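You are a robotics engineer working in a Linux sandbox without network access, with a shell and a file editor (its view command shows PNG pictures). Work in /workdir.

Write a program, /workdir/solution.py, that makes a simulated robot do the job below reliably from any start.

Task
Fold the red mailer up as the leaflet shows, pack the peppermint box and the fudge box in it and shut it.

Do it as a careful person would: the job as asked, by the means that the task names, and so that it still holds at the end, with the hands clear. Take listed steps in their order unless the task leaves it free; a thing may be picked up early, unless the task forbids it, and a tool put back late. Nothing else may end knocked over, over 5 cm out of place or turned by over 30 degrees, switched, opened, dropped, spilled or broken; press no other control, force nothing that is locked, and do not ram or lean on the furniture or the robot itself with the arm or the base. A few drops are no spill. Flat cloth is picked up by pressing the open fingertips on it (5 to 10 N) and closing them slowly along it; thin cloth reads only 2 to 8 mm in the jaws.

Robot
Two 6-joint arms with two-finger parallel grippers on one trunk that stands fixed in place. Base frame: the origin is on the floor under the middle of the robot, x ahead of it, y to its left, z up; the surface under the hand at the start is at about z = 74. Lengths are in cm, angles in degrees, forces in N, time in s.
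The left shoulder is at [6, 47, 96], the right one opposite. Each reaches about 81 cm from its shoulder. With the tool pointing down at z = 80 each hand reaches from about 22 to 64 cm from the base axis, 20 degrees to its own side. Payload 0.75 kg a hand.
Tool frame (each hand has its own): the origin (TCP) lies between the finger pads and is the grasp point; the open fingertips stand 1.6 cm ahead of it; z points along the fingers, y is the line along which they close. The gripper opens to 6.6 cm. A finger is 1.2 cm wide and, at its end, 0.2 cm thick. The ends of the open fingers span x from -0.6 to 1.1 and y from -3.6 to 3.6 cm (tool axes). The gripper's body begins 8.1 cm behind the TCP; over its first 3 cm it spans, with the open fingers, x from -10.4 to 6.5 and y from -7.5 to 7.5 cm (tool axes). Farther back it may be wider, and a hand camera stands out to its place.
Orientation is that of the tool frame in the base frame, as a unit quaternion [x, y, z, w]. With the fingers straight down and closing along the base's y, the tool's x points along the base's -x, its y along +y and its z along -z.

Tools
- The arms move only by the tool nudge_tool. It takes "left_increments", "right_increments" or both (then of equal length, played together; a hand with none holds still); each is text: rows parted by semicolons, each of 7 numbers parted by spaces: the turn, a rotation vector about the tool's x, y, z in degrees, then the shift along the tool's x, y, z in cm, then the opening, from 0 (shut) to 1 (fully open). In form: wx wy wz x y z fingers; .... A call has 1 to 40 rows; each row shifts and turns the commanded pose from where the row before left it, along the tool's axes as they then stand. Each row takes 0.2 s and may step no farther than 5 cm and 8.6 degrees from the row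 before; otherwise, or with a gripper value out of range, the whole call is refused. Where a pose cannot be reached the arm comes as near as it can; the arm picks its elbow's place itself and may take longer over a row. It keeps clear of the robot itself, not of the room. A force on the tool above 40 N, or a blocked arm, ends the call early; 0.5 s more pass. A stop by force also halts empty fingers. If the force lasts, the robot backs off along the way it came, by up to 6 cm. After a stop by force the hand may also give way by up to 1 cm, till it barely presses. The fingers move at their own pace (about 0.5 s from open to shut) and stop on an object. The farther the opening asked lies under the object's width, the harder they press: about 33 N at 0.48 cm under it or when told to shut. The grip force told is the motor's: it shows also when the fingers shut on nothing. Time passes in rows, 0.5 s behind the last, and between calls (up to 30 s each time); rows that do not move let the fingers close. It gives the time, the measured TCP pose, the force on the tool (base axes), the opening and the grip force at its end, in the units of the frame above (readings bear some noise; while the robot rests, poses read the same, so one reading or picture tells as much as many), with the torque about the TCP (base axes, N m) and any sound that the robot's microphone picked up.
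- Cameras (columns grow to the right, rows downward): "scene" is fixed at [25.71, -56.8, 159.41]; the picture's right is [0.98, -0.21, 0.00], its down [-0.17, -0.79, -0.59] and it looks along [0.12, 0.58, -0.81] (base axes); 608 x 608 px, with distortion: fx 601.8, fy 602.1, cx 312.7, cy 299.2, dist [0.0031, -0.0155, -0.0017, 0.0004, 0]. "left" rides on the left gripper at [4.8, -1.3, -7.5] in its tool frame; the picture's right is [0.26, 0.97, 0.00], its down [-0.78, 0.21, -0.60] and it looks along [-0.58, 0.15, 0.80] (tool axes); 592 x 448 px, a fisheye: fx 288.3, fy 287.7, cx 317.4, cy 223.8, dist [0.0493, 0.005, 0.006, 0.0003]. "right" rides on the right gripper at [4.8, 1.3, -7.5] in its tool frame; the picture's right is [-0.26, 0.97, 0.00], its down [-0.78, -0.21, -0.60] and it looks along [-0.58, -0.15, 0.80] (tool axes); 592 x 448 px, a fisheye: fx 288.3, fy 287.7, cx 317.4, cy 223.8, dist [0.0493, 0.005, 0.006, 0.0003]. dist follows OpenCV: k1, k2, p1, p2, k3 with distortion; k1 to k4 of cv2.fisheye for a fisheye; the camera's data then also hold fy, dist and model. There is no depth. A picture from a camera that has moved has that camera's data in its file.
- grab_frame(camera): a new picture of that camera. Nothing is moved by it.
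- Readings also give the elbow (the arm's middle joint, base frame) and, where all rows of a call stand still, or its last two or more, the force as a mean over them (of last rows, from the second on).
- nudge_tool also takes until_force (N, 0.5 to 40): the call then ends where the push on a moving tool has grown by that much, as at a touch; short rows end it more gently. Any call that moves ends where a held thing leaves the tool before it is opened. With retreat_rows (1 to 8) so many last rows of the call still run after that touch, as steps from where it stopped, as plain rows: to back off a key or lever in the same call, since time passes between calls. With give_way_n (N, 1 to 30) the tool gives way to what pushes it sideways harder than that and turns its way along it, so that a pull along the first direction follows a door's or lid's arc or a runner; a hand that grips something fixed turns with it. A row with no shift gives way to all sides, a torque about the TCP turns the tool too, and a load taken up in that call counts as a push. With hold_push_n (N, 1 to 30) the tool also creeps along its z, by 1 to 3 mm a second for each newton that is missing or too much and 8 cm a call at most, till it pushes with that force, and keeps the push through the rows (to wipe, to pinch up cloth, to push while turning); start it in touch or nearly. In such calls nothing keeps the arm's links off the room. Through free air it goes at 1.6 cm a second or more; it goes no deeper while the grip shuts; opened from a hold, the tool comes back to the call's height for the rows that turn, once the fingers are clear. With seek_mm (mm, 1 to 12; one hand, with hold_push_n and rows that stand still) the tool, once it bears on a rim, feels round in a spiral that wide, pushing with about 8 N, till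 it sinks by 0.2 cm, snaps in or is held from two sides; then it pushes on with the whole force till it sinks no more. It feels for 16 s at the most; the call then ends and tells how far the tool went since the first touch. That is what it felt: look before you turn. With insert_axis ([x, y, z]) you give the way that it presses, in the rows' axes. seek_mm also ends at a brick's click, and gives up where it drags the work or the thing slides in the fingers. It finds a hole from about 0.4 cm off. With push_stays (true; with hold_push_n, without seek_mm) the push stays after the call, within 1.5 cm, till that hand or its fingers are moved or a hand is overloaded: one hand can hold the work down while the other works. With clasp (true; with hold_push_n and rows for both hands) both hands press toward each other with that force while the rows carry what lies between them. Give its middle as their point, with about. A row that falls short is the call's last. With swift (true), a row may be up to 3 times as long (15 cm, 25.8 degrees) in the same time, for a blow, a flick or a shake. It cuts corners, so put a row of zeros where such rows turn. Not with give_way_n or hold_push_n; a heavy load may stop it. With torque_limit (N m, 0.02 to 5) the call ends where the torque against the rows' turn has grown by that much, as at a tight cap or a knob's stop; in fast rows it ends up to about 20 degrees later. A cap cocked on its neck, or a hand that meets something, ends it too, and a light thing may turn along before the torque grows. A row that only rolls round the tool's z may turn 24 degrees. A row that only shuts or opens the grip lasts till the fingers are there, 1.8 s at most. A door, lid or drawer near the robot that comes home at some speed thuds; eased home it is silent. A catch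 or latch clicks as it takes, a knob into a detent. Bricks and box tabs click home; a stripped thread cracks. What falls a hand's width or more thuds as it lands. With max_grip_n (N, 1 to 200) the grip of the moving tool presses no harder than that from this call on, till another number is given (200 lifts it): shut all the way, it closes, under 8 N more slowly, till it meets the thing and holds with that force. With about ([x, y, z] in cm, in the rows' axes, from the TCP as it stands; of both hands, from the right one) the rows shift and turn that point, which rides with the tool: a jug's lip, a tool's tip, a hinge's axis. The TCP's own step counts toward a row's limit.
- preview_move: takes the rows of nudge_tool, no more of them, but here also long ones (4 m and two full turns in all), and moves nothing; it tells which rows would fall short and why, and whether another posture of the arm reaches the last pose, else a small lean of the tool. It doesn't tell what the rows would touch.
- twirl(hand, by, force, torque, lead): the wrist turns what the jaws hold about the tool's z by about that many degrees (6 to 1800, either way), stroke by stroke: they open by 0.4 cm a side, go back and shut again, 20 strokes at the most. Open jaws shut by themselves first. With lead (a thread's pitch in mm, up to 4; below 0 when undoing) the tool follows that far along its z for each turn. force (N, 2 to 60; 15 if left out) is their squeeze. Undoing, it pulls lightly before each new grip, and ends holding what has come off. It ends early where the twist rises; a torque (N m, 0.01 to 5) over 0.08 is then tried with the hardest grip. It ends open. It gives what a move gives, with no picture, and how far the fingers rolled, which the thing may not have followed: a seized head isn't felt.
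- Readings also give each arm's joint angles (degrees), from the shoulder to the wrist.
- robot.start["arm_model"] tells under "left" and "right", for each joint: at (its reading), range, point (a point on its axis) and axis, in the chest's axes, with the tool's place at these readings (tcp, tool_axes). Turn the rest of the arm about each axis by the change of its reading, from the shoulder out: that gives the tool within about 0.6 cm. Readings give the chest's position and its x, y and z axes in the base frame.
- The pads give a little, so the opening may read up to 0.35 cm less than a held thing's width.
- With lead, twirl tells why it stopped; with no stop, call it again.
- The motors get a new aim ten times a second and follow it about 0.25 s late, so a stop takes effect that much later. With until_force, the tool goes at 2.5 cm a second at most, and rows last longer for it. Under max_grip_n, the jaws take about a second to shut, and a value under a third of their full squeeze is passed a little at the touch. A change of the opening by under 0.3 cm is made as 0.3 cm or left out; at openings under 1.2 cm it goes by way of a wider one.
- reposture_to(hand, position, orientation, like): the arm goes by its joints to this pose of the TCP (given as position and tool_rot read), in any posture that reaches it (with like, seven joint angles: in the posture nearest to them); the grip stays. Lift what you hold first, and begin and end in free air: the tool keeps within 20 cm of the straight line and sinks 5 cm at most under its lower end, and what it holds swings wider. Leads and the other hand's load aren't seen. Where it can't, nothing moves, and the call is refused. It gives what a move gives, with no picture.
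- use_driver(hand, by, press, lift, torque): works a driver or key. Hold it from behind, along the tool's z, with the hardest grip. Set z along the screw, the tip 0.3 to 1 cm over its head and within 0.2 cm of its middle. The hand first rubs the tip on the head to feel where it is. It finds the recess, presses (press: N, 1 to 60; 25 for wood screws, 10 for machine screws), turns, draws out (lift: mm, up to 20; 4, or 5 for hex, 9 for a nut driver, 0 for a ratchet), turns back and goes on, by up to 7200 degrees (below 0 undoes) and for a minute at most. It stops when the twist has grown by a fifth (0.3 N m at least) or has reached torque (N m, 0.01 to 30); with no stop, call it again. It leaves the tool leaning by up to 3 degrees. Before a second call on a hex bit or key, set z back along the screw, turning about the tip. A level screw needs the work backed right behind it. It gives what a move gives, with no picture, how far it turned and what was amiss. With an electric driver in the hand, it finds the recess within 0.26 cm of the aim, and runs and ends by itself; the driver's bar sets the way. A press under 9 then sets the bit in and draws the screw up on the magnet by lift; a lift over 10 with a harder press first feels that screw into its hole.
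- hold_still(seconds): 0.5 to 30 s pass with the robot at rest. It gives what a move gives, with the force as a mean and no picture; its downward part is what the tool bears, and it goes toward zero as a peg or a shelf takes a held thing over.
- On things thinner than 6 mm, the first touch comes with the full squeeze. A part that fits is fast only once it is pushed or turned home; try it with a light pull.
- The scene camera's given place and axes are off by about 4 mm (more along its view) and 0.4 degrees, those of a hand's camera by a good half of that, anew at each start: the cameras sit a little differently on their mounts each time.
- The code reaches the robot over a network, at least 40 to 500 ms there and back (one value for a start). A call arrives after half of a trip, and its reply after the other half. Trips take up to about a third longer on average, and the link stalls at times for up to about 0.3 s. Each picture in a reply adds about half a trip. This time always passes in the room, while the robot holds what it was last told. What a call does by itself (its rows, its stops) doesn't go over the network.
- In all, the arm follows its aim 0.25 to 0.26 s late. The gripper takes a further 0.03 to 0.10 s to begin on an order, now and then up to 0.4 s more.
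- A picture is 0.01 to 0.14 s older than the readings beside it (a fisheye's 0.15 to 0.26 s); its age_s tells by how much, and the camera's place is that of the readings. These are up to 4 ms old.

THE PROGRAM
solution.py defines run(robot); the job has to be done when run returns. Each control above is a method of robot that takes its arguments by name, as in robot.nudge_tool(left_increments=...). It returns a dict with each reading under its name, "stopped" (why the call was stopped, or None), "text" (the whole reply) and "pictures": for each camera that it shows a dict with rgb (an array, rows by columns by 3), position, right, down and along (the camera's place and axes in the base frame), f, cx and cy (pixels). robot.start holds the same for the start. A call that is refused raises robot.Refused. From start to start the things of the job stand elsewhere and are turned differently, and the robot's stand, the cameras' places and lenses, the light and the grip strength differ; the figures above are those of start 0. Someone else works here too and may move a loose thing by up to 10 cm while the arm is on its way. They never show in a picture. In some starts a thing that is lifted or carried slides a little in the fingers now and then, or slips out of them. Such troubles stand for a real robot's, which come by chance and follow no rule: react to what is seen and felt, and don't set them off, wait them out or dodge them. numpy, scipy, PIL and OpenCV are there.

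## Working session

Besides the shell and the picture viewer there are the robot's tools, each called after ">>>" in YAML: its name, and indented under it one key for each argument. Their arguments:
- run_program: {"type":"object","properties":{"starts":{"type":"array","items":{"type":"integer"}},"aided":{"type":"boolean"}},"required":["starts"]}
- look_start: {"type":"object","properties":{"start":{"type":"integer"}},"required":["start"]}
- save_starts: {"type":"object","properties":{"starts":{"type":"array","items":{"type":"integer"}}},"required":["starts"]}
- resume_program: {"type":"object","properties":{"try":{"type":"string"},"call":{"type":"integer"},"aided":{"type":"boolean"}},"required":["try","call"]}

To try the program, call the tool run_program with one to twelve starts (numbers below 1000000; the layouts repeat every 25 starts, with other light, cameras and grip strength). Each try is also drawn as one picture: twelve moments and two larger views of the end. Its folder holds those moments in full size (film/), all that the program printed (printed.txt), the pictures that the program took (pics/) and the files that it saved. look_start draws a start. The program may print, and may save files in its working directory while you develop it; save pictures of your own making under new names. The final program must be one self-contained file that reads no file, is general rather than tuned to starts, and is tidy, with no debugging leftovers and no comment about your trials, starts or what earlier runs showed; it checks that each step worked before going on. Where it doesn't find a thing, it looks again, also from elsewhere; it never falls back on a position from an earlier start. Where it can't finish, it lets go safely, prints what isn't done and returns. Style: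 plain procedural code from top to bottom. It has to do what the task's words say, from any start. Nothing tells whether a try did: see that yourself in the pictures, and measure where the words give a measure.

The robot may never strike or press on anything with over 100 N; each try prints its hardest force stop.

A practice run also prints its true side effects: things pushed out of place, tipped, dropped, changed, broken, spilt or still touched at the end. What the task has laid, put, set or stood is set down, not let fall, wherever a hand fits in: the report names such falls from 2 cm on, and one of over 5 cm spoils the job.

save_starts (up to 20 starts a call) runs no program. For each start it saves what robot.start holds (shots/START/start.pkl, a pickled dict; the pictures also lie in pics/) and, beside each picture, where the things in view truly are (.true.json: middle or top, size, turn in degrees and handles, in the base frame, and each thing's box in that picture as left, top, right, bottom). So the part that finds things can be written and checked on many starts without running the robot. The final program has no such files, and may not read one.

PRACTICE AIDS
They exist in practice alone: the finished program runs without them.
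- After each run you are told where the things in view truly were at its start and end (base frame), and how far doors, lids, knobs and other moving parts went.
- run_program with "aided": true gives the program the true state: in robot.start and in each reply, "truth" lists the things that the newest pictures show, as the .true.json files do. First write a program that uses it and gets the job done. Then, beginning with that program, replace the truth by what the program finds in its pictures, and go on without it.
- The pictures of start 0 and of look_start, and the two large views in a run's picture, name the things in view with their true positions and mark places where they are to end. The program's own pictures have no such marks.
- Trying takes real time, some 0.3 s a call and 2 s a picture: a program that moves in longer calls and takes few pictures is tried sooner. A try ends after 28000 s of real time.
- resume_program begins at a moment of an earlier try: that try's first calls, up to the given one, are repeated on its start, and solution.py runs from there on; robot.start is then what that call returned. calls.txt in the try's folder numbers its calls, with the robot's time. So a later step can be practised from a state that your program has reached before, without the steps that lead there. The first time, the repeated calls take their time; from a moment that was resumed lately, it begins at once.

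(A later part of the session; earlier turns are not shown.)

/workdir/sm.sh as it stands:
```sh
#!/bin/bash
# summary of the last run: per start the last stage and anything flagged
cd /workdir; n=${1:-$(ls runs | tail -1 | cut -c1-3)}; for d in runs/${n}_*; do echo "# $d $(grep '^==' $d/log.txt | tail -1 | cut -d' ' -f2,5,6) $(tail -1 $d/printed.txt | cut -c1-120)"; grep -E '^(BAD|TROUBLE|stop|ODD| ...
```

>>> run_program:
  starts: [7,0,3,8,13,22,11,16]
  aided: true

```text
start 7: the program ran to its end; ended at 705 s after 368 calls; force stops 0; side effects: post box left back ear is still touched; picture: runs/062_start7/film.png
truly, at the start (base frame, cm): red mailer middle [35.3, -4.2, 74.1], turned -81.0 degrees; peppermint box middle [45.3, 26.8, 74.8], turned -57.0 degrees; red mailer inside top [35.7, -4.2, 74.3], turned -81.0 degrees; fudge box middle [53.4, -30.3, 74.9], turned 10.0 degrees; red mailer right wall top middle [38.0, -20.5, 74.1], turned to 0.0 degrees (shut 90.0, open 0.0); red mailer right inner wall middle [38.6, -23.9, 74.1], turned to 0.0 degrees (shut 90.0, open 0.0); red mailer right outer wall middle [37.4, -17.1, 74.1], turned to -0.0 degrees (shut 90.0, open 0.0); red mailer right front ear middle [28.7, -17.5, 74.1], turned to -0.0 degrees (shut 90.0, open 0.0); red mailer right back ear middle [45.8, -14.7, 74.1], turned to 0.0 degrees (shut 90.0, open 0.0); red mailer left front ear middle [24.8, 6.2, 74.1], turned to -0.0 degrees (shut 90.0, open 0.0); red mailer left wall top middle [32.6, 12.0, 74.1], turned to 0.0 degrees (shut 90.0, open 0.0); red mailer left outer wall middle [33.2, 8.6, 74.1], turned to -0.0 degrees (shut 90.0, open 0.0); red mailer left inner wall middle [32.0, 15.4, 74.1], turned to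 0.0 degrees (shut 90.0, open 0.0); red mailer front wall middle [26.6, -5.7, 74.1], turned to 0.0 degrees (shut 90.0, open 0.0); red mailer left back ear middle [41.9, 9.0, 74.1], turned to 0.0 degrees (shut 90.0, open 0.0); red mailer back wall middle [44.0, -2.8, 74.1], turned to -0.0 degrees (shut 90.0, open 0.0)
truly, at the end (base frame, cm): red mailer middle [35.4, 2.2, 74.2], turned -78.0 degrees; peppermint box middle [49.1, 41.5, 74.8], turned 99.0 degrees; red mailer inside top [35.8, 2.3, 74.3], turned -78.0 degrees; fudge box middle [48.9, -42.1, 74.9], turned 99.0 degrees; red mailer left back ear middle [36.5, 12.3, 77.1], turned to 87.0 degrees (shut 90.0, open 0.0); red mailer right inner wall middle [37.6, -8.3, 80.7], turned to 75.2 degrees (shut 90.0, open 0.0); red mailer left outer wall middle [32.8, 15.0, 74.2], turned to 0.8 degrees (shut 90.0, open 0.0); red mailer right lid wing middle [43.0, -7.5, 86.0], turned to -1.5 degrees (shut 90.0, open 0.0); red mailer right wall top middle [38.2, -11.2, 79.5], turned to 36.1 degrees (shut 90.0, open 0.0); red mailer right front ear middle [33.9, -7.5, 77.4], turned to 95.8 degrees (shut 90.0, open 0.0); red mailer left wall top middle [32.1, 18.4, 74.2], turned to 0.7 degrees (shut 90.0, open 0.0); red mailer left front ear middle [27.2, 12.8, 77.2], turned to -0.9 degrees (shut 90.0, open 0.0); red mailer left lid wing middle [38.5, 14.1, 86.0], turned to 0.8 degrees (shut 90.0, open 0.0); red mailer right outer wall middle [37.8, -9.3, 76.7], turned to 51.9 degrees (shut 90.0, open 0.0); red mailer right back ear middle [40.3, -6.5, 77.1], turned to 89.3 degrees (shut 90.0, open 0.0); red mailer back wall middle [40.8, 3.3, 77.3], turned to 91.7 degrees (shut 90.0, open 0.0)
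truly, parts that move: red mailer right wall top turns from 90 (shut) to 0 (open) degrees: 0 at the start, 0 to 63.7 on the way, 36.1 at the end; red mailer right inner wall turns from 90 (shut) to 0 (open) degrees: 0 at the start, 0 to 128.3 on the way, 75.2 at the end; red mailer right outer wall turns from 90 (shut) to 0 (open) degrees: -0 at the start, -0 to 90.5 on the way, 51.9 at the end; red mailer right front ear turns from 90 (shut) to 0 (open) degrees: -0 at the start, -13.1 to 172 on the way, 95.8 at the end; red mailer right back ear turns from 90 (shut) to 0 (open) degrees: 0 at the start, -0.1 to 172 on the way, 89.3 at the end; red mailer left front ear turns from 90 (shut) to 0 (open) degrees: -0 at the start, -13.1 to 0.4 on the way, -0.9 at the end; red mailer left wall top turns from 90 (shut) to 0 (open) degrees: 0 at the start, 0 to 0.9 on the way, 0.7 at the end; red mailer left outer wall turns from 90 (shut) to 0 (open) degrees: -0 at the start, -0 to 2.7 on the way, 0.8 at the end

start 0: the program ran to its end; ended at 682 s after 345 calls; force stops 5, the hardest at 40 N; side effects: post box left back ear is still touched; picture: runs/062_start0/film.png
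truly, at the start (base frame, cm): red mailer middle [31.7, -3.4, 74.1], turned -98.0 degrees; peppermint box middle [57.1, 24.1, 74.8], turned 10.0 degrees; red mailer inside top [32.1, -3.4, 74.3], turned -98.0 degrees; fudge box middle [39.4, -33.9, 74.9], turned 30.0 degrees; red mailer right outer wall middle [29.8, -16.2, 74.1], turned to -0.0 degrees (shut 90.0, open 0.0); red mailer right wall top middle [29.3, -19.7, 74.1], turned to 0.0 degrees (shut 90.0, open 0.0); red mailer right back ear middle [38.5, -16.5, 74.1], turned to 0.0 degrees (shut 90.0, open 0.0); red mailer right inner wall middle [28.8, -23.1, 74.1], turned to 0.0 degrees (shut 90.0, open 0.0); red mailer right front ear middle [21.4, -14.0, 74.1], turned to -0.0 degrees (shut 90.0, open 0.0); red mailer back wall middle [40.4, -4.6, 74.1], turned to -0.0 degrees (shut 90.0, open 0.0); red mailer left front ear middle [24.8, 9.7, 74.1], turned to -0.0 degrees (shut 90.0, open 0.0); red mailer left outer wall middle [33.5, 9.5, 74.1], turned to -0.0 degrees (shut 90.0, open 0.0); red mailer front wall middle [23.0, -2.1, 74.1], turned to 0.0 degrees (shut 90.0, open 0.0); red mailer right lid wing middle [47.4, -16.8, 74.1], turned to 0.0 degrees (shut 90.0, open 0.0); red mailer left wall top middle [34.0, 12.9, 74.1], turned to 0.0 degrees (shut 90.0, open 0.0); red mailer left inner wall middle [34.5, 16.3, 74.1], turned to 0.0 degrees (shut 90.0, open 0.0)
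truly, at the end (base frame, cm): red mailer middle [35.7, 1.4, 74.1], turned -77.0 degrees; peppermint box middle [57.1, 24.1, 74.8], turned 10.0 degrees; red mailer inside top [36.1, 1.5, 74.3], turned -77.0 degrees; fudge box middle [48.5, -42.0, 74.9], turned 82.0 degrees; red mailer left back ear middle [37.9, 11.6, 77.8], turned to 90.0 degrees (shut 90.0, open 0.0); red mailer right inner wall middle [38.2, -9.4, 81.6], turned to 65.0 degrees (shut 90.0, open 0.0); red mailer left outer wall middle [32.8, 14.0, 74.2], turned to 0.7 degrees (shut 90.0, open 0.0); red mailer right wall top middle [38.7, -11.9, 79.6], turned to 27.4 degrees (shut 90.0, open 0.0); red mailer left lid wing middle [42.9, 14.3, 85.2], turned to 0.4 degrees (shut 90.0, open 0.0); red mailer right front ear middle [34.5, -8.4, 77.3], turned to 94.9 degrees (shut 90.0, open 0.0); red mailer right back ear middle [42.0, -6.5, 77.8], turned to 100.3 degrees (shut 90.0, open 0.0); red mailer left wall top middle [32.1, 17.4, 74.2], turned to -0.0 degrees (shut 90.0, open 0.0); red mailer right outer wall middle [38.3, -10.0, 76.7], turned to 54.0 degrees (shut 90.0, open 0.0); red mailer left front ear middle [27.1, 11.7, 77.1], turned to -5.9 degrees (shut 90.0, open 0.0); red mailer back wall middle [42.3, 2.9, 77.1], turned to 69.5 degrees (shut 90.0, open 0.0); red mailer right lid wing middle [47.8, -7.2, 85.2], turned to 0.1 degrees (shut 90.0, open 0.0)
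truly, parts that move: red mailer right outer wall turns from 90 (shut) to 0 (open) degrees: -0 at the start, -0 to 94.3 on the way, 54 at the end; red mailer right wall top turns from 90 (shut) to 0 (open) degrees: 0 at the start, 0 to 39 on the way, 27.4 at the end; red mailer right back ear turns from 90 (shut) to 0 (open) degrees: 0 at the start, -0.1 to 172 on the way, 100.3 at the end; red mailer right inner wall turns from 90 (shut) to 0 (open) degrees: 0 at the start, 0 to 112.8 on the way, 65 at the end; red mailer right front ear turns from 90 (shut) to 0 (open) degrees: -0 at the start, -17.1 to 172 on the way, 94.9 at the end; red mailer back wall turns from 90 (shut) to 0 (open) degrees: -0 at the start, -0.1 to 85.4 on the way, 69.5 at the end; red mailer left front ear turns from 90 (shut) to 0 (open) degrees: -0 at the start, -17.1 to 0.2 on the way, -5.9 at the end; red mailer left outer wall turns from 90 (shut) to 0 (open) degrees: -0 at the start, -0 to 3.9 on the way, 0.7 at the end

start 3: the program ran to its end; ended at 1134 s after 693 calls; force stops 0; side effects: none; picture: runs/062_start3/film.png
truly, at the start (base frame, cm): red mailer middle [34.1, 1.4, 74.1], turned -66.0 degrees; peppermint box middle [46.4, 27.3, 74.8], turned 42.0 degrees; red mailer inside top [34.5, 1.5, 74.3], turned -66.0 degrees; fudge box middle [35.1, -32.0, 74.9], turned -132.0 degrees; red mailer left outer wall middle [28.8, 13.2, 74.1], turned to -0.0 degrees (shut 90.0, open 0.0); red mailer left back ear middle [37.1, 15.9, 74.1], turned to 0.0 degrees (shut 90.0, open 0.0); red mailer left wall top middle [27.3, 16.4, 74.1], turned to 0.0 degrees (shut 90.0, open 0.0); red mailer left inner wall middle [25.9, 19.5, 74.1], turned to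 0.0 degrees (shut 90.0, open 0.0); red mailer left front ear middle [21.3, 8.7, 74.1], turned to -0.0 degrees (shut 90.0, open 0.0); red mailer back wall middle [42.2, 5.0, 74.1], turned to -0.0 degrees (shut 90.0, open 0.0); red mailer right front ear middle [31.2, -13.1, 74.1], turned to -0.0 degrees (shut 90.0, open 0.0); red mailer left lid wing middle [45.5, 18.6, 74.1], turned to 0.0 degrees (shut 90.0, open 0.0); red mailer right outer wall middle [39.5, -10.5, 74.1], turned to -0.0 degrees (shut 90.0, open 0.0); red mailer right wall top middle [40.9, -13.6, 74.1], turned to 0.0 degrees (shut 90.0, open 0.0); red mailer front wall middle [26.1, -2.2, 74.1], turned to 0.0 degrees (shut 90.0, open 0.0); red mailer right inner wall middle [42.3, -16.8, 74.1], turned to 0.0 degrees (shut 90.0, open 0.0)
truly, at the end (base frame, cm): red mailer middle [37.5, 0.5, 74.1], turned -89.0 degrees; peppermint box middle [40.1, 1.2, 75.1], turned 91.0 degrees; red mailer inside top [37.9, 0.5, 74.3], turned -89.0 degrees; fudge box middle [39.0, 0.2, 76.9], turned -90.0 degrees; red mailer tuck flap middle [32.2, 0.4, 79.7], turned to 98.9 degrees (shut 90.0, open 0.0); red mailer lid middle [37.6, 0.5, 81.5], turned to 78.5 degrees (shut 90.0, open 0.0); red mailer right lid wing middle [37.9, -10.4, 82.4], turned to -22.4 degrees (shut 90.0, open 0.0); red mailer front wall middle [31.8, 0.4, 77.3], turned to 89.3 degrees (shut 90.0, open 0.0); red mailer left wall top middle [37.4, 10.0, 80.5], turned to 87.1 degrees (shut 90.0, open 0.0); red mailer left lid wing middle [37.1, 8.8, 79.2], turned to 100.1 degrees (shut 90.0, open 0.0); red mailer right wall top middle [37.6, -9.1, 80.4], turned to 92.2 degrees (shut 90.0, open 0.0); red mailer left outer wall middle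 [37.4, 10.3, 77.3], turned to 89.6 degrees (shut 90.0, open 0.0); red mailer back wall middle [43.1, 0.5, 77.3], turned to 90.7 degrees (shut 90.0, open 0.0); red mailer right outer wall middle [37.6, -9.4, 77.3], turned to 89.5 degrees (shut 90.0, open 0.0); red mailer right inner wall middle [37.6, -8.7, 77.3], turned to 87.2 degrees (shut 90.0, open 0.0); mailer leaflet middle [72.1, 1.9, 87.3], turned -95.0 degrees
truly, parts that move: red mailer left outer wall turns from 90 (shut) to 0 (open) degrees: -0 at the start, -0 to 90.6 on the way, 89.6 at the end; red mailer left back ear turns from 90 (shut) to 0 (open) degrees: 0 at the start, 0 to 172 on the way, 90 at the end; red mailer left wall top turns from 90 (shut) to 0 (open) degrees: 0 at the start, 0 to 98.8 on the way, 87.1 at the end; red mailer left inner wall turns from 90 (shut) to 0 (open) degrees: 0 at the start, 0 to 110.7 on the way, 92.2 at the end; red mailer left front ear turns from 90 (shut) to 0 (open) degrees: -0 at the start, -16.3 to 172 on the way, 89.7 at the end; red mailer back wall turns from 90 (shut) to 0 (open) degrees: -0 at the start, -0 to 92.4 on the way, 90.7 at the end; red mailer right front ear turns from 90 (shut) to 0 (open) degrees: -0 at the start, -16.3 to 172 on the way, 89.5 at the end; red mailer left lid wing turns from 90 (shut) to 0 (open) degrees: 0 at the start, -0.4 to 172 on the way, 100.1 at the end

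start 8: the program ran to its end; ended at 711 s after 348 calls; force stops 0; side effects: post box left back ear is still touched; picture: runs/062_start8/film.png
truly, at the start (base frame, cm): red mailer middle [33.4, -6.8, 74.1], turned -93.0 degrees; peppermint box middle [28.7, 28.8, 74.8], turned -50.0 degrees; red mailer inside top [33.8, -6.8, 74.3], turned -93.0 degrees; fudge box middle [24.2, -44.9, 74.9], turned -22.0 degrees; red mailer left outer wall middle [34.1, 6.2, 74.1], turned to -0.0 degrees (shut 90.0, open 0.0); red mailer left wall top middle [34.3, 9.7, 74.1], turned to 0.0 degrees (shut 90.0, open 0.0); red mailer left inner wall middle [34.5, 13.1, 74.1], turned to 0.0 degrees (shut 90.0, open 0.0); red mailer left back ear middle [42.7, 4.7, 74.1], turned to 0.0 degrees (shut 90.0, open 0.0); red mailer left front ear middle [25.4, 5.7, 74.1], turned to -0.0 degrees (shut 90.0, open 0.0); red mailer back wall middle [42.2, -7.3, 74.1], turned to -0.0 degrees (shut 90.0, open 0.0); red mailer front wall middle [24.6, -6.3, 74.1], turned to 0.0 degrees (shut 90.0, open 0.0); red mailer left lid wing middle [51.5, 3.2, 74.1], turned to 0.0 degrees (shut 90.0, open 0.0); red mailer right wall top middle [32.4, -23.2, 74.1], turned to 0.0 degrees (shut 90.0, open 0.0); red mailer right inner wall middle [32.2, -26.6, 74.1], turned to 0.0 degrees (shut 90.0, open 0.0); red mailer right outer wall middle [32.6, -19.7, 74.1], turned to -0.0 degrees (shut 90.0, open 0.0); red mailer right back ear middle [41.4, -19.2, 74.1], turned to 0.0 degrees (shut 90.0, open 0.0)
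truly, at the end (base frame, cm): red mailer middle [34.8, 1.8, 74.1], turned -78.0 degrees; red mailer inside top [35.2, 1.8, 74.3], turned -78.0 degrees; fudge box middle [48.0, -42.4, 74.9], turned 87.0 degrees; red mailer left back ear middle [35.8, 11.7, 77.1], turned to 88.8 degrees (shut 90.0, open 0.0); red mailer right inner wall middle [37.1, -8.8, 80.7], turned to 76.6 degrees (shut 90.0, open 0.0); red mailer left outer wall middle [32.1, 14.5, 74.2], turned to 0.8 degrees (shut 90.0, open 0.0); red mailer right lid wing middle [42.5, -7.9, 86.0], turned to -1.5 degrees (shut 90.0, open 0.0); red mailer right wall top middle [37.8, -11.7, 79.5], turned to 33.9 degrees (shut 90.0, open 0.0); red mailer left wall top middle [31.3, 17.9, 74.2], turned to 0.9 degrees (shut 90.0, open 0.0); red mailer right front ear middle [33.3, -7.7, 77.4], turned to 102.3 degrees (shut 90.0, open 0.0); red mailer right back ear middle [39.8, -6.8, 77.1], turned to 90.5 degrees (shut 90.0, open 0.0); red mailer left front ear middle [26.5, 12.2, 77.1], turned to -0.9 degrees (shut 90.0, open 0.0); red mailer left lid wing middle [37.8, 13.7, 86.0], turned to 0.3 degrees (shut 90.0, open 0.0); red mailer right outer wall middle [37.3, -9.8, 76.6], turned to 51.9 degrees (shut 90.0, open 0.0); red mailer back wall middle [40.3, 2.9, 77.3], turned to 91.7 degrees (shut 90.0, open 0.0); red mailer lid middle [40.1, 2.9, 85.9], turned to -1.2 degrees (shut 90.0, open 0.0)
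truly, parts that move: red mailer left outer wall turns from 90 (shut) to 0 (open) degrees: -0 at the start, -0 to 2.7 on the way, 0.8 at the end; red mailer left wall top turns from 90 (shut) to 0 (open) degrees: 0 at the start, 0 to 1.1 on the way, 0.9 at the end; red mailer left inner wall turns from 90 (shut) to 0 (open) degrees: 0 at the start, 0 to 0.4 on the way, 0.3 at the end; red mailer left back ear turns from 90 (shut) to 0 (open) degrees: 0 at the start, 0 to 172 on the way, 88.8 at the end; red mailer left front ear turns from 90 (shut) to 0 (open) degrees: -0 at the start, -10.7 to 0.3 on the way, -0.9 at the end; red mailer back wall turns from 90 (shut) to 0 (open) degrees: -0 at the start, -0 to 92.4 on the way, 91.7 at the end; red mailer front wall turns from 90 (shut) to 0 (open) degrees: 0 at the start, 0 to 141.5 on the way, 83.7 at the end; red mailer left lid wing turns from 90 (shut) to 0 (open) degrees: 0 at the start, 0 to 0.4 on the way, 0.3 at the end

start 13: the program ran to its end; ended at 620 s after 348 calls; force stops 1, the hardest at 40 N; side effects: post box left back ear is still touched; picture: runs/062_start13/film.png
truly, at the start (base frame, cm): red mailer middle [30.1, 7.6, 74.1], turned -51.0 degrees; peppermint box middle [34.8, 46.8, 74.8], turned -135.0 degrees; red mailer inside top [30.4, 7.9, 74.3], turned -51.0 degrees; fudge box middle [29.4, -29.9, 74.9], turned -11.0 degrees; red mailer left lid wing middle [36.8, 27.2, 74.1], turned to 0.0 degrees (shut 90.0, open 0.0); red mailer left back ear middle [29.4, 22.4, 74.1], turned to 0.0 degrees (shut 90.0, open 0.0); red mailer lid middle [43.7, 18.6, 74.1], turned to -0.0 degrees (shut 90.0, open 0.0); red mailer tuck flap middle [50.2, 23.7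, 74.1], turned to -0.0 degrees (shut 90.0, open 0.0); red mailer back wall middle [37.0, 13.2, 74.1], turned to -0.0 degrees (shut 90.0, open 0.0); red mailer left outer wall middle [22.0, 17.8, 74.1], turned to -0.0 degrees (shut 90.0, open 0.0); red mailer right front ear middle [30.9, -7.1, 74.1], turned to -0.0 degrees (shut 90.0, open 0.0); red mailer left wall top middle [19.8, 20.5, 74.1], turned to 0.0 degrees (shut 90.0, open 0.0); red mailer front wall middle [23.3, 2.1, 74.1], turned to 0.0 degrees (shut 90.0, open 0.0); red mailer left inner wall middle [17.6, 23.2, 74.1], turned to 0.0 degrees (shut 90.0, open 0.0); red mailer right outer wall middle [38.3, -2.5, 74.1], turned to -0.0 degrees (shut 90.0, open 0.0); red mailer right wall top middle [40.4, -5.2, 74.1], turned to 0.0 degrees (shut 90.0, open 0.0)
truly, at the end (base frame, cm): red mailer middle [37.0, 1.0, 74.2], turned -88.0 degrees; peppermint box middle [34.8, 46.8, 74.8], turned -135.0 degrees; red mailer inside top [37.4, 1.0, 74.3], turned -88.0 degrees; fudge box middle [47.0, -42.0, 74.9], turned 128.0 degrees; red mailer left back ear middle [41.1, 10.6, 77.9], turned to 90.0 degrees (shut 90.0, open 0.0); red mailer left outer wall middle [36.6, 14.0, 74.2], turned to 0.2 degrees (shut 90.0, open 0.0); red mailer right front ear middle [33.9, -8.4, 77.3], turned to 92.6 degrees (shut 90.0, open 0.0); red mailer right back ear middle [41.7, -8.3, 77.9], turned to 91.2 degrees (shut 90.0, open 0.0); red mailer right outer wall middle [37.3, -11.7, 75.4], turned to 22.5 degrees (shut 90.0, open 0.0); red mailer left front ear middle [30.7, 12.8, 77.2], turned to -1.2 degrees (shut 90.0, open 0.0); red mailer left wall top middle [36.5, 17.5, 74.2], turned to 0.9 degrees (shut 90.0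, open 0.0); red mailer right wall top middle [37.4, -15.0, 76.7], turned to 0.8 degrees (shut 90.0, open 0.0); red mailer right lid wing middle [47.3, -9.7, 85.1], turned to -1.3 degrees (shut 90.0, open 0.0); red mailer right inner wall middle [37.5, -18.1, 78.1], turned to 0.8 degrees (shut 90.0, open 0.0); red mailer back wall middle [43.8, 1.2, 77.1], turned to 68.3 degrees (shut 90.0, open 0.0); red mailer left lid wing middle [46.7, 12.3, 85.1], turned to 0.1 degrees (shut 90.0, open 0.0)
truly, parts that move: red mailer left lid wing turns from 90 (shut) to 0 (open) degrees: 0 at the start, 0 to 0.1 on the way, 0.1 at the end; red mailer left back ear turns from 90 (shut) to 0 (open) degrees: 0 at the start, -0.1 to 172 on the way, 90 at the end; red mailer lid turns from 90 (shut) to 0 (open) degrees: -0 at the start, -0.6 to 2.3 on the way, 0.3 at the end; red mailer tuck flap turns from 90 (shut) to 0 (open) degrees: -0 at the start, -0 to -0 on the way, -0 at the end; red mailer back wall turns from 90 (shut) to 0 (open) degrees: -0 at the start, -0 to 92.4 on the way, 68.3 at the end; red mailer left outer wall turns from 90 (shut) to 0 (open) degrees: -0 at the start, -0 to 2.6 on the way, 0.2 at the end; red mailer right front ear turns from 90 (shut) to 0 (open) degrees: -0 at the start, -14.9 to 172 on the way, 92.6 at the end; red mailer left wall top turns from 90 (shut) to 0 (open) degrees: 0 at the start, 0 to 1.1 on the way, 0.9 at the end

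start 22: the program ran to its end; ended at 1381 s after 685 calls; force stops 0; side effects: none; picture: runs/062_start22/film.png
truly, at the start (base frame, cm): red mailer middle [37.0, 1.9, 74.1], turned -124.0 degrees; peppermint box middle [44.7, 35.5, 74.8], turned 37.0 degrees; red mailer inside top [37.4, 1.7, 74.3], turned -124.0 degrees; fudge box middle [35.9, -36.9, 74.9], turned -146.0 degrees; red mailer left front ear middle [36.5, 16.7, 74.1], turned to -0.0 degrees (shut 90.0, open 0.0); red mailer left wall top middle [46.2, 15.6, 74.1], turned to 0.0 degrees (shut 90.0, open 0.0); red mailer left outer wall middle [44.3, 12.7, 74.1], turned to -0.0 degrees (shut 90.0, open 0.0); red mailer left inner wall middle [48.2, 18.4, 74.1], turned to 0.0 degrees (shut 90.0, open 0.0); red mailer front wall middle [29.8, 6.8, 74.1], turned to 0.0 degrees (shut 90.0, open 0.0); red mailer right wall top middle [27.8, -11.8, 74.1], turned to 0.0 degrees (shut 90.0, open 0.0); red mailer right back ear middle [37.5, -12.9, 74.1], turned to 0.0 degrees (shut 90.0, open 0.0); red mailer right inner wall middle [25.9, -14.6, 74.1], turned to 0.0 degrees (shut 90.0, open 0.0); red mailer right outer wall middle [29.8, -8.9, 74.1], turned to -0.0 degrees (shut 90.0, open 0.0); red mailer left back ear middle [50.9, 7.0, 74.1], turned to 0.0 degrees (shut 90.0, open 0.0); red mailer right lid wing middle [45.4, -17.0, 74.1], turned to 0.0 degrees (shut 90.0, open 0.0); red mailer right front ear middle [23.1, -3.2, 74.1], turned to -0.0 degrees (shut 90.0, open 0.0)
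truly, at the end (base frame, cm): red mailer middle [36.9, -0.7, 74.1], turned -90.0 degrees; peppermint box middle [39.6, -1.2, 75.1], turned 90.0 degrees; red mailer inside top [37.3, -0.7, 74.3], turned -90.0 degrees; fudge box middle [38.8, -1.0, 76.9], turned -90.0 degrees; red mailer lid middle [37.0, -0.7, 81.2], turned to 81.6 degrees (shut 90.0, open 0.0); red mailer tuck flap middle [31.5, -0.7, 79.1], turned to 96.9 degrees (shut 90.0, open 0.0); red mailer front wall middle [31.2, -0.7, 77.3], turned to 89.4 degrees (shut 90.0, open 0.0); red mailer left wall top middle [36.9, 8.8, 80.5], turned to 87.2 degrees (shut 90.0, open 0.0); red mailer right lid wing middle [37.0, -11.5, 82.2], turned to -25.5 degrees (shut 90.0, open 0.0); red mailer left lid wing middle [36.7, 7.6, 78.9], turned to 101.4 degrees (shut 90.0, open 0.0); red mailer right wall top middle [36.8, -10.2, 80.4], turned to 91.3 degrees (shut 90.0, open 0.0); red mailer left outer wall middle [36.9, 9.2, 77.3], turned to 89.6 degrees (shut 90.0, open 0.0); red mailer back wall middle [42.5, -0.7, 77.3], turned to 90.8 degrees (shut 90.0, open 0.0); red mailer right inner wall middle [36.8, -9.8, 77.3], turned to 88.1 degrees (shut 90.0, open 0.0); red mailer right outer wall middle [36.8, -10.5, 77.3], turned to 89.5 degrees (shut 90.0, open 0.0); mailer leaflet middle [77.5, -2.1, 87.3], turned -86.0 degrees
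truly, parts that move: red mailer left front ear turns from 90 (shut) to 0 (open) degrees: -0 at the start, -11.5 to 172 on the way, 89.5 at the end; red mailer left wall top turns from 90 (shut) to 0 (open) degrees: 0 at the start, 0 to 99 on the way, 87.2 at the end; red mailer left outer wall turns from 90 (shut) to 0 (open) degrees: -0 at the start, -0 to 90.6 on the way, 89.6 at the end; red mailer left inner wall turns from 90 (shut) to 0 (open) degrees: 0 at the start, 0 to 110.6 on the way, 92.2 at the end; red mailer front wall turns from 90 (shut) to 0 (open) degrees: 0 at the start, 0 to 141.9 on the way, 89.4 at the end; red mailer right wall top turns from 90 (shut) to 0 (open) degrees: 0 at the start, -0.1 to 91.5 on the way, 91.3 at the end; red mailer right back ear turns from 90 (shut) to 0 (open) degrees: 0 at the start, 0 to 172 on the way, 89.5 at the end; red mailer right inner wall turns from 90 (shut) to 0 (open) degrees: 0 at the start, 0 to 111.2 on the way, 88.1 at the end

start 11: the program ran to its end; ended at 1207 s after 682 calls; force stops 0; side effects: none; picture: runs/062_start11/film.png
truly, at the start (base frame, cm): red mailer middle [36.5, -3.1, 74.1], turned -84.0 degrees; peppermint box middle [37.0, 24.2, 74.8], turned -179.0 degrees; red mailer inside top [36.9, -3.1, 74.3], turned -84.0 degrees; fudge box middle [53.1, -33.5, 74.9], turned 152.0 degrees; red mailer right wall top middle [38.2, -19.5, 74.1], turned to 0.0 degrees (shut 90.0, open 0.0); red mailer right inner wall middle [38.5, -22.9, 74.1], turned to 0.0 degrees (shut 90.0, open 0.0); red mailer right outer wall middle [37.8, -16.0, 74.1], turned to -0.0 degrees (shut 90.0, open 0.0); red mailer right front ear middle [29.1, -15.9, 74.1],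 turned to -0.0 degrees (shut 90.0, open 0.0); red mailer left outer wall middle [35.2, 9.8, 74.1], turned to -0.0 degrees (shut 90.0, open 0.0); red mailer left wall top middle [34.9, 13.3, 74.1], turned to 0.0 degrees (shut 90.0, open 0.0); red mailer left inner wall middle [34.6, 16.7, 74.1], turned to 0.0 degrees (shut 90.0, open 0.0); red mailer right back ear middle [46.4, -14.2, 74.1], turned to 0.0 degrees (shut 90.0, open 0.0); red mailer left front ear middle [26.7, 8.0, 74.1], turned to -0.0 degrees (shut 90.0, open 0.0); red mailer left back ear middle [44.0, 9.7, 74.1], turned to 0.0 degrees (shut 90.0, open 0.0); red mailer front wall middle [27.8, -4.0, 74.1], turned to 0.0 degrees (shut 90.0, open 0.0); red mailer back wall middle [45.3, -2.2, 74.1], turned to -0.0 degrees (shut 90.0, open 0.0)
truly, at the end (base frame, cm): red mailer middle [37.0, -0.1, 74.1], turned -91.0 degrees; peppermint box middle [39.7, -0.1, 75.1], turned -91.0 degrees; red mailer inside top [37.4, -0.1, 74.3], turned -91.0 degrees; fudge box middle [38.7, -0.1, 76.9], turned 88.0 degrees; red mailer tuck flap middle [31.7, 0.0, 79.9], turned to 99.4 degrees (shut 90.0, open 0.0); red mailer lid middle [37.2, -0.1, 81.6], turned to 77.6 degrees (shut 90.0, open 0.0); red mailer front wall middle [31.3, 0.0, 77.3], turned to 89.4 degrees (shut 90.0, open 0.0); red mailer left wall top middle [37.1, 9.4, 80.5], turned to 82.3 degrees (shut 90.0, open 0.0); red mailer left lid wing middle [36.8, 8.2, 79.3], turned to 100.7 degrees (shut 90.0, open 0.0); red mailer right lid wing middle [37.2, -11.0, 82.3], turned to -18.3 degrees (shut 90.0, open 0.0); red mailer right wall top middle [36.9, -9.6, 80.4], turned to 94.9 degrees (shut 90.0, open 0.0); red mailer left outer wall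 middle [37.1, 9.8, 77.3], turned to 89.6 degrees (shut 90.0, open 0.0); red mailer back wall middle [42.6, -0.1, 77.3], turned to 90.7 degrees (shut 90.0, open 0.0); red mailer right inner wall middle [36.9, -9.2, 77.3], turned to 84.5 degrees (shut 90.0, open 0.0); red mailer right outer wall middle [36.9, -9.9, 77.3], turned to 89.6 degrees (shut 90.0, open 0.0); mailer leaflet middle [78.8, -4.2, 87.3], turned -90.0 degrees
truly, parts that move: red mailer right wall top turns from 90 (shut) to 0 (open) degrees: 0 at the start, 0 to 95.3 on the way, 94.9 at the end; red mailer right inner wall turns from 90 (shut) to 0 (open) degrees: 0 at the start, 0 to 110.8 on the way, 84.5 at the end; red mailer right outer wall turns from 90 (shut) to 0 (open) degrees: -0 at the start, -0 to 90.6 on the way, 89.6 at the end; red mailer right front ear turns from 90 (shut) to 0 (open) degrees: -0 at the start, -11.8 to 172 on the way, 89.8 at the end; red mailer left outer wall turns from 90 (shut) to 0 (open) degrees: -0 at the start, -0 to 90.6 on the way, 89.6 at the end; red mailer left wall top turns from 90 (shut) to 0 (open) degrees: 0 at the start, 0 to 99 on the way, 82.3 at the end; red mailer left inner wall turns from 90 (shut) to 0 (open) degrees: 0 at the start, 0 to 110.1 on the way, 97 at the end; red mailer right back ear turns from 90 (shut) to 0 (open) degrees: 0 at the start, -0.1 to 172 on the way, 89.5 at the end

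start 16: the program ran to its end; ended at 630 s after 368 calls; force stops 0; side effects: post box left back ear is still touched; picture: runs/062_start16/film.png
truly, at the start (base frame, cm): red mailer middle [32.5, -5.1, 74.1], turned -118.0 degrees; peppermint box middle [49.8, 25.4, 74.8], turned 111.0 degrees; red mailer inside top [32.9, -5.3, 74.3], turned -118.0 degrees; fudge box middle [46.8, -32.9, 74.9], turned -81.0 degrees; red mailer left front ear middle [30.5, 9.6, 74.1], turned to -0.0 degrees (shut 90.0, open 0.0); red mailer right lid wing middle [42.7, -23.0, 74.1], turned to 0.0 degrees (shut 90.0, open 0.0); red mailer left outer wall middle [38.6, 6.4, 74.1], turned to -0.0 degrees (shut 90.0, open 0.0); red mailer left wall top middle [40.3, 9.5, 74.1], turned to 0.0 degrees (shut 90.0, open 0.0); red mailer right back ear middle [34.5, -19.7, 74.1], turned to 0.0 degrees (shut 90.0, open 0.0); red mailer left inner wall middle [41.9, 12.5, 74.1], turned to 0.0 degrees (shut 90.0, open 0.0); red mailer front wall middle [24.8, -0.9, 74.1], turned to 0.0 degrees (shut 90.0, open 0.0); red mailer lid middle [47.9, -13.3, 74.1], turned to -0.0 degrees (shut 90.0, open 0.0); red mailer left back ear middle [45.8, 1.4, 74.1], turned to 0.0 degrees (shut 90.0, open 0.0); red mailer right outer wall middle [26.4, -16.5, 74.1], turned to -0.0 degrees (shut 90.0, open 0.0); red mailer back wall middle [40.3, -9.2, 74.1], turned to -0.0 degrees (shut 90.0, open 0.0); red mailer right wall top middle [24.7, -19.6, 74.1], turned to 0.0 degrees (shut 90.0, open 0.0)
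truly, at the end (base frame, cm): red mailer middle [34.1, 2.3, 74.1], turned -78.0 degrees; peppermint box middle [47.3, 43.0, 74.8], turned -118.0 degrees; red mailer inside top [34.5, 2.4, 74.3], turned -78.0 degrees; fudge box middle [48.9, -41.0, 74.9], turned -118.0 degrees; red mailer left back ear middle [35.2, 12.2, 77.1], turned to 90.5 degrees (shut 90.0, open 0.0); red mailer right inner wall middle [36.3, -8.3, 80.9], turned to 69.8 degrees (shut 90.0, open 0.0); red mailer left outer wall middle [31.5, 15.0, 74.2], turned to 0.8 degrees (shut 90.0, open 0.0); red mailer right lid wing middle [41.6, -7.4, 86.0], turned to -1.3 degrees (shut 90.0, open 0.0); red mailer right wall top middle [36.9, -11.2, 79.5], turned to 37.3 degrees (shut 90.0, open 0.0); red mailer left wall top middle [30.8, 18.4, 74.2], turned to 0.6 degrees (shut 90.0, open 0.0); red mailer left front ear middle [25.8, 12.8, 77.1], turned to -0.9 degrees (shut 90.0, open 0.0); red mailer right front ear middle [32.5, -7.2, 77.4], turned to 103.5 degrees (shut 90.0, open 0.0); red mailer left lid wing middle [37.1, 14.2, 86.0], turned to 0.3 degrees (shut 90.0, open 0.0); red mailer right back ear middle [39.0, -6.3, 77.1], turned to 93.3 degrees (shut 90.0, open 0.0); red mailer right outer wall middle [36.5, -9.3, 76.6], turned to 51.7 degrees (shut 90.0, open 0.0); red mailer back wall middle [39.5, 3.4, 77.3], turned to 91.6 degrees (shut 90.0, open 0.0)
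truly, parts that move: red mailer left front ear turns from 90 (shut) to 0 (open) degrees: -0 at the start, -10.8 to -0 on the way, -0.9 at the end; red mailer right lid wing turns from 90 (shut) to 0 (open) degrees: 0 at the start, -2.5 to 0.1 on the way, -1.3 at the end; red mailer left outer wall turns from 90 (shut) to 0 (open) degrees: -0 at the start, -0 to 2.7 on the way, 0.8 at the end; red mailer left wall top turns from 90 (shut) to 0 (open) degrees: 0 at the start, 0 to 0.7 on the way, 0.6 at the end; red mailer right back ear turns from 90 (shut) to 0 (open) degrees: 0 at the start, -0.1 to 172 on the way, 93.3 at the end; red mailer left inner wall turns from 90 (shut) to 0 (open) degrees: 0 at the start, 0 to 0.2 on the way, 0.2 at the end; red mailer front wall turns from 90 (shut) to 0 (open) degrees: 0 at the start, 0 to 141.6 on the way, 84.6 at the end; red mailer lid turns from 90 (shut) to 0 (open) degrees: -0 at the start, -0.4 to 3 on the way, -0.2 at the end
```

```bash
cd /workdir && ./sm.sh | grep -v "^stop"
```

```text
# runs/062_start0 square 312, t=637 
BAD back2 B=63 
ODD 266 {'stops so far': '1, the hardest at 40 N', 'stopped in row 4 (right hand)': 'the force on the tool passed its limit at 40 
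ODD 269 {'stops so far': '2, the hardest at 40 N', 'stopped in row 18 (right hand)': 'the force on the tool passed its limit at 40
ODD 272 {'stops so far': '3, the hardest at 40 N', 'stopped in row 18 (right hand)': 'the force on the tool passed its limit at 40
# runs/062_start11 tuck 682, t=1207 
ODD 290 {'stopped in row 1 (right hand)': 'the held thing left the tool; the commanded pose is now the measured one'}
ODD 435 {'stopped in row 2 (left hand)': 'the held thing left the tool; the commanded pose is now the measured one'}
BAD wing2 rw=9 
BAD tuck L=78 T=99 
# runs/062_start13 square 327, t=590 
ODD 258 {'stops so far': '1, the hardest at 40 N', 'stopped in row 7 (right hand)': 'the force on the tool passed its limit at 40 
ODD 262 {'stops so far': '1, the hardest at 40 N'}
ODD 263 {'stops so far': '1, the hardest at 40 N'}
ODD 269 {'stops so far': '1, the hardest at 40 N'}
ODD 270 {'stops so far': '1, the hardest at 40 N'}
# runs/062_start16 square 339, t=600 
ODD 319 {'left hand out of reach, approached as far as the arm can': "row 6 (row 6: the arm would meet the robot's body; short by 
TROUBLE seat1 the right side wall did not lock
# runs/062_start22 tuck 685, t=1381 
ODD 301 {'stopped in row 1 (right hand)': 'the held thing left the tool; the commanded pose is now the measured one'}
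BAD wing2 rw=10 
BAD tuck L=82 T=97 
# runs/062_start3 tuck 693, t=1134 
ODD 301 {'stopped in row 1 (right hand)': 'the held thing left the tool; the commanded pose is now the measured one'}
BAD wing2 rw=7 
BAD tuck L=78 T=99 
# runs/062_start7 square 339, t=669 
ODD 299 {'stopped in row 1 (right hand)': 'the held thing left the tool; the commanded pose is now the measured one'}
TROUBLE seat1 the right side wall did not lock
# runs/062_start8 square 327, t=682 
ODD 284 {'stopped in row 2 (right hand)': 'the held thing left the tool; the commanded pose is now the measured one'}
ODD 287 {'stopped in row 2 (right hand)': 'the held thing left the tool; the commanded pose is now the measured one'}
ODD 290 {'stopped in row 3 (right hand)': 'the held thing left the tool; the commanded pose is now the measured one'}
```

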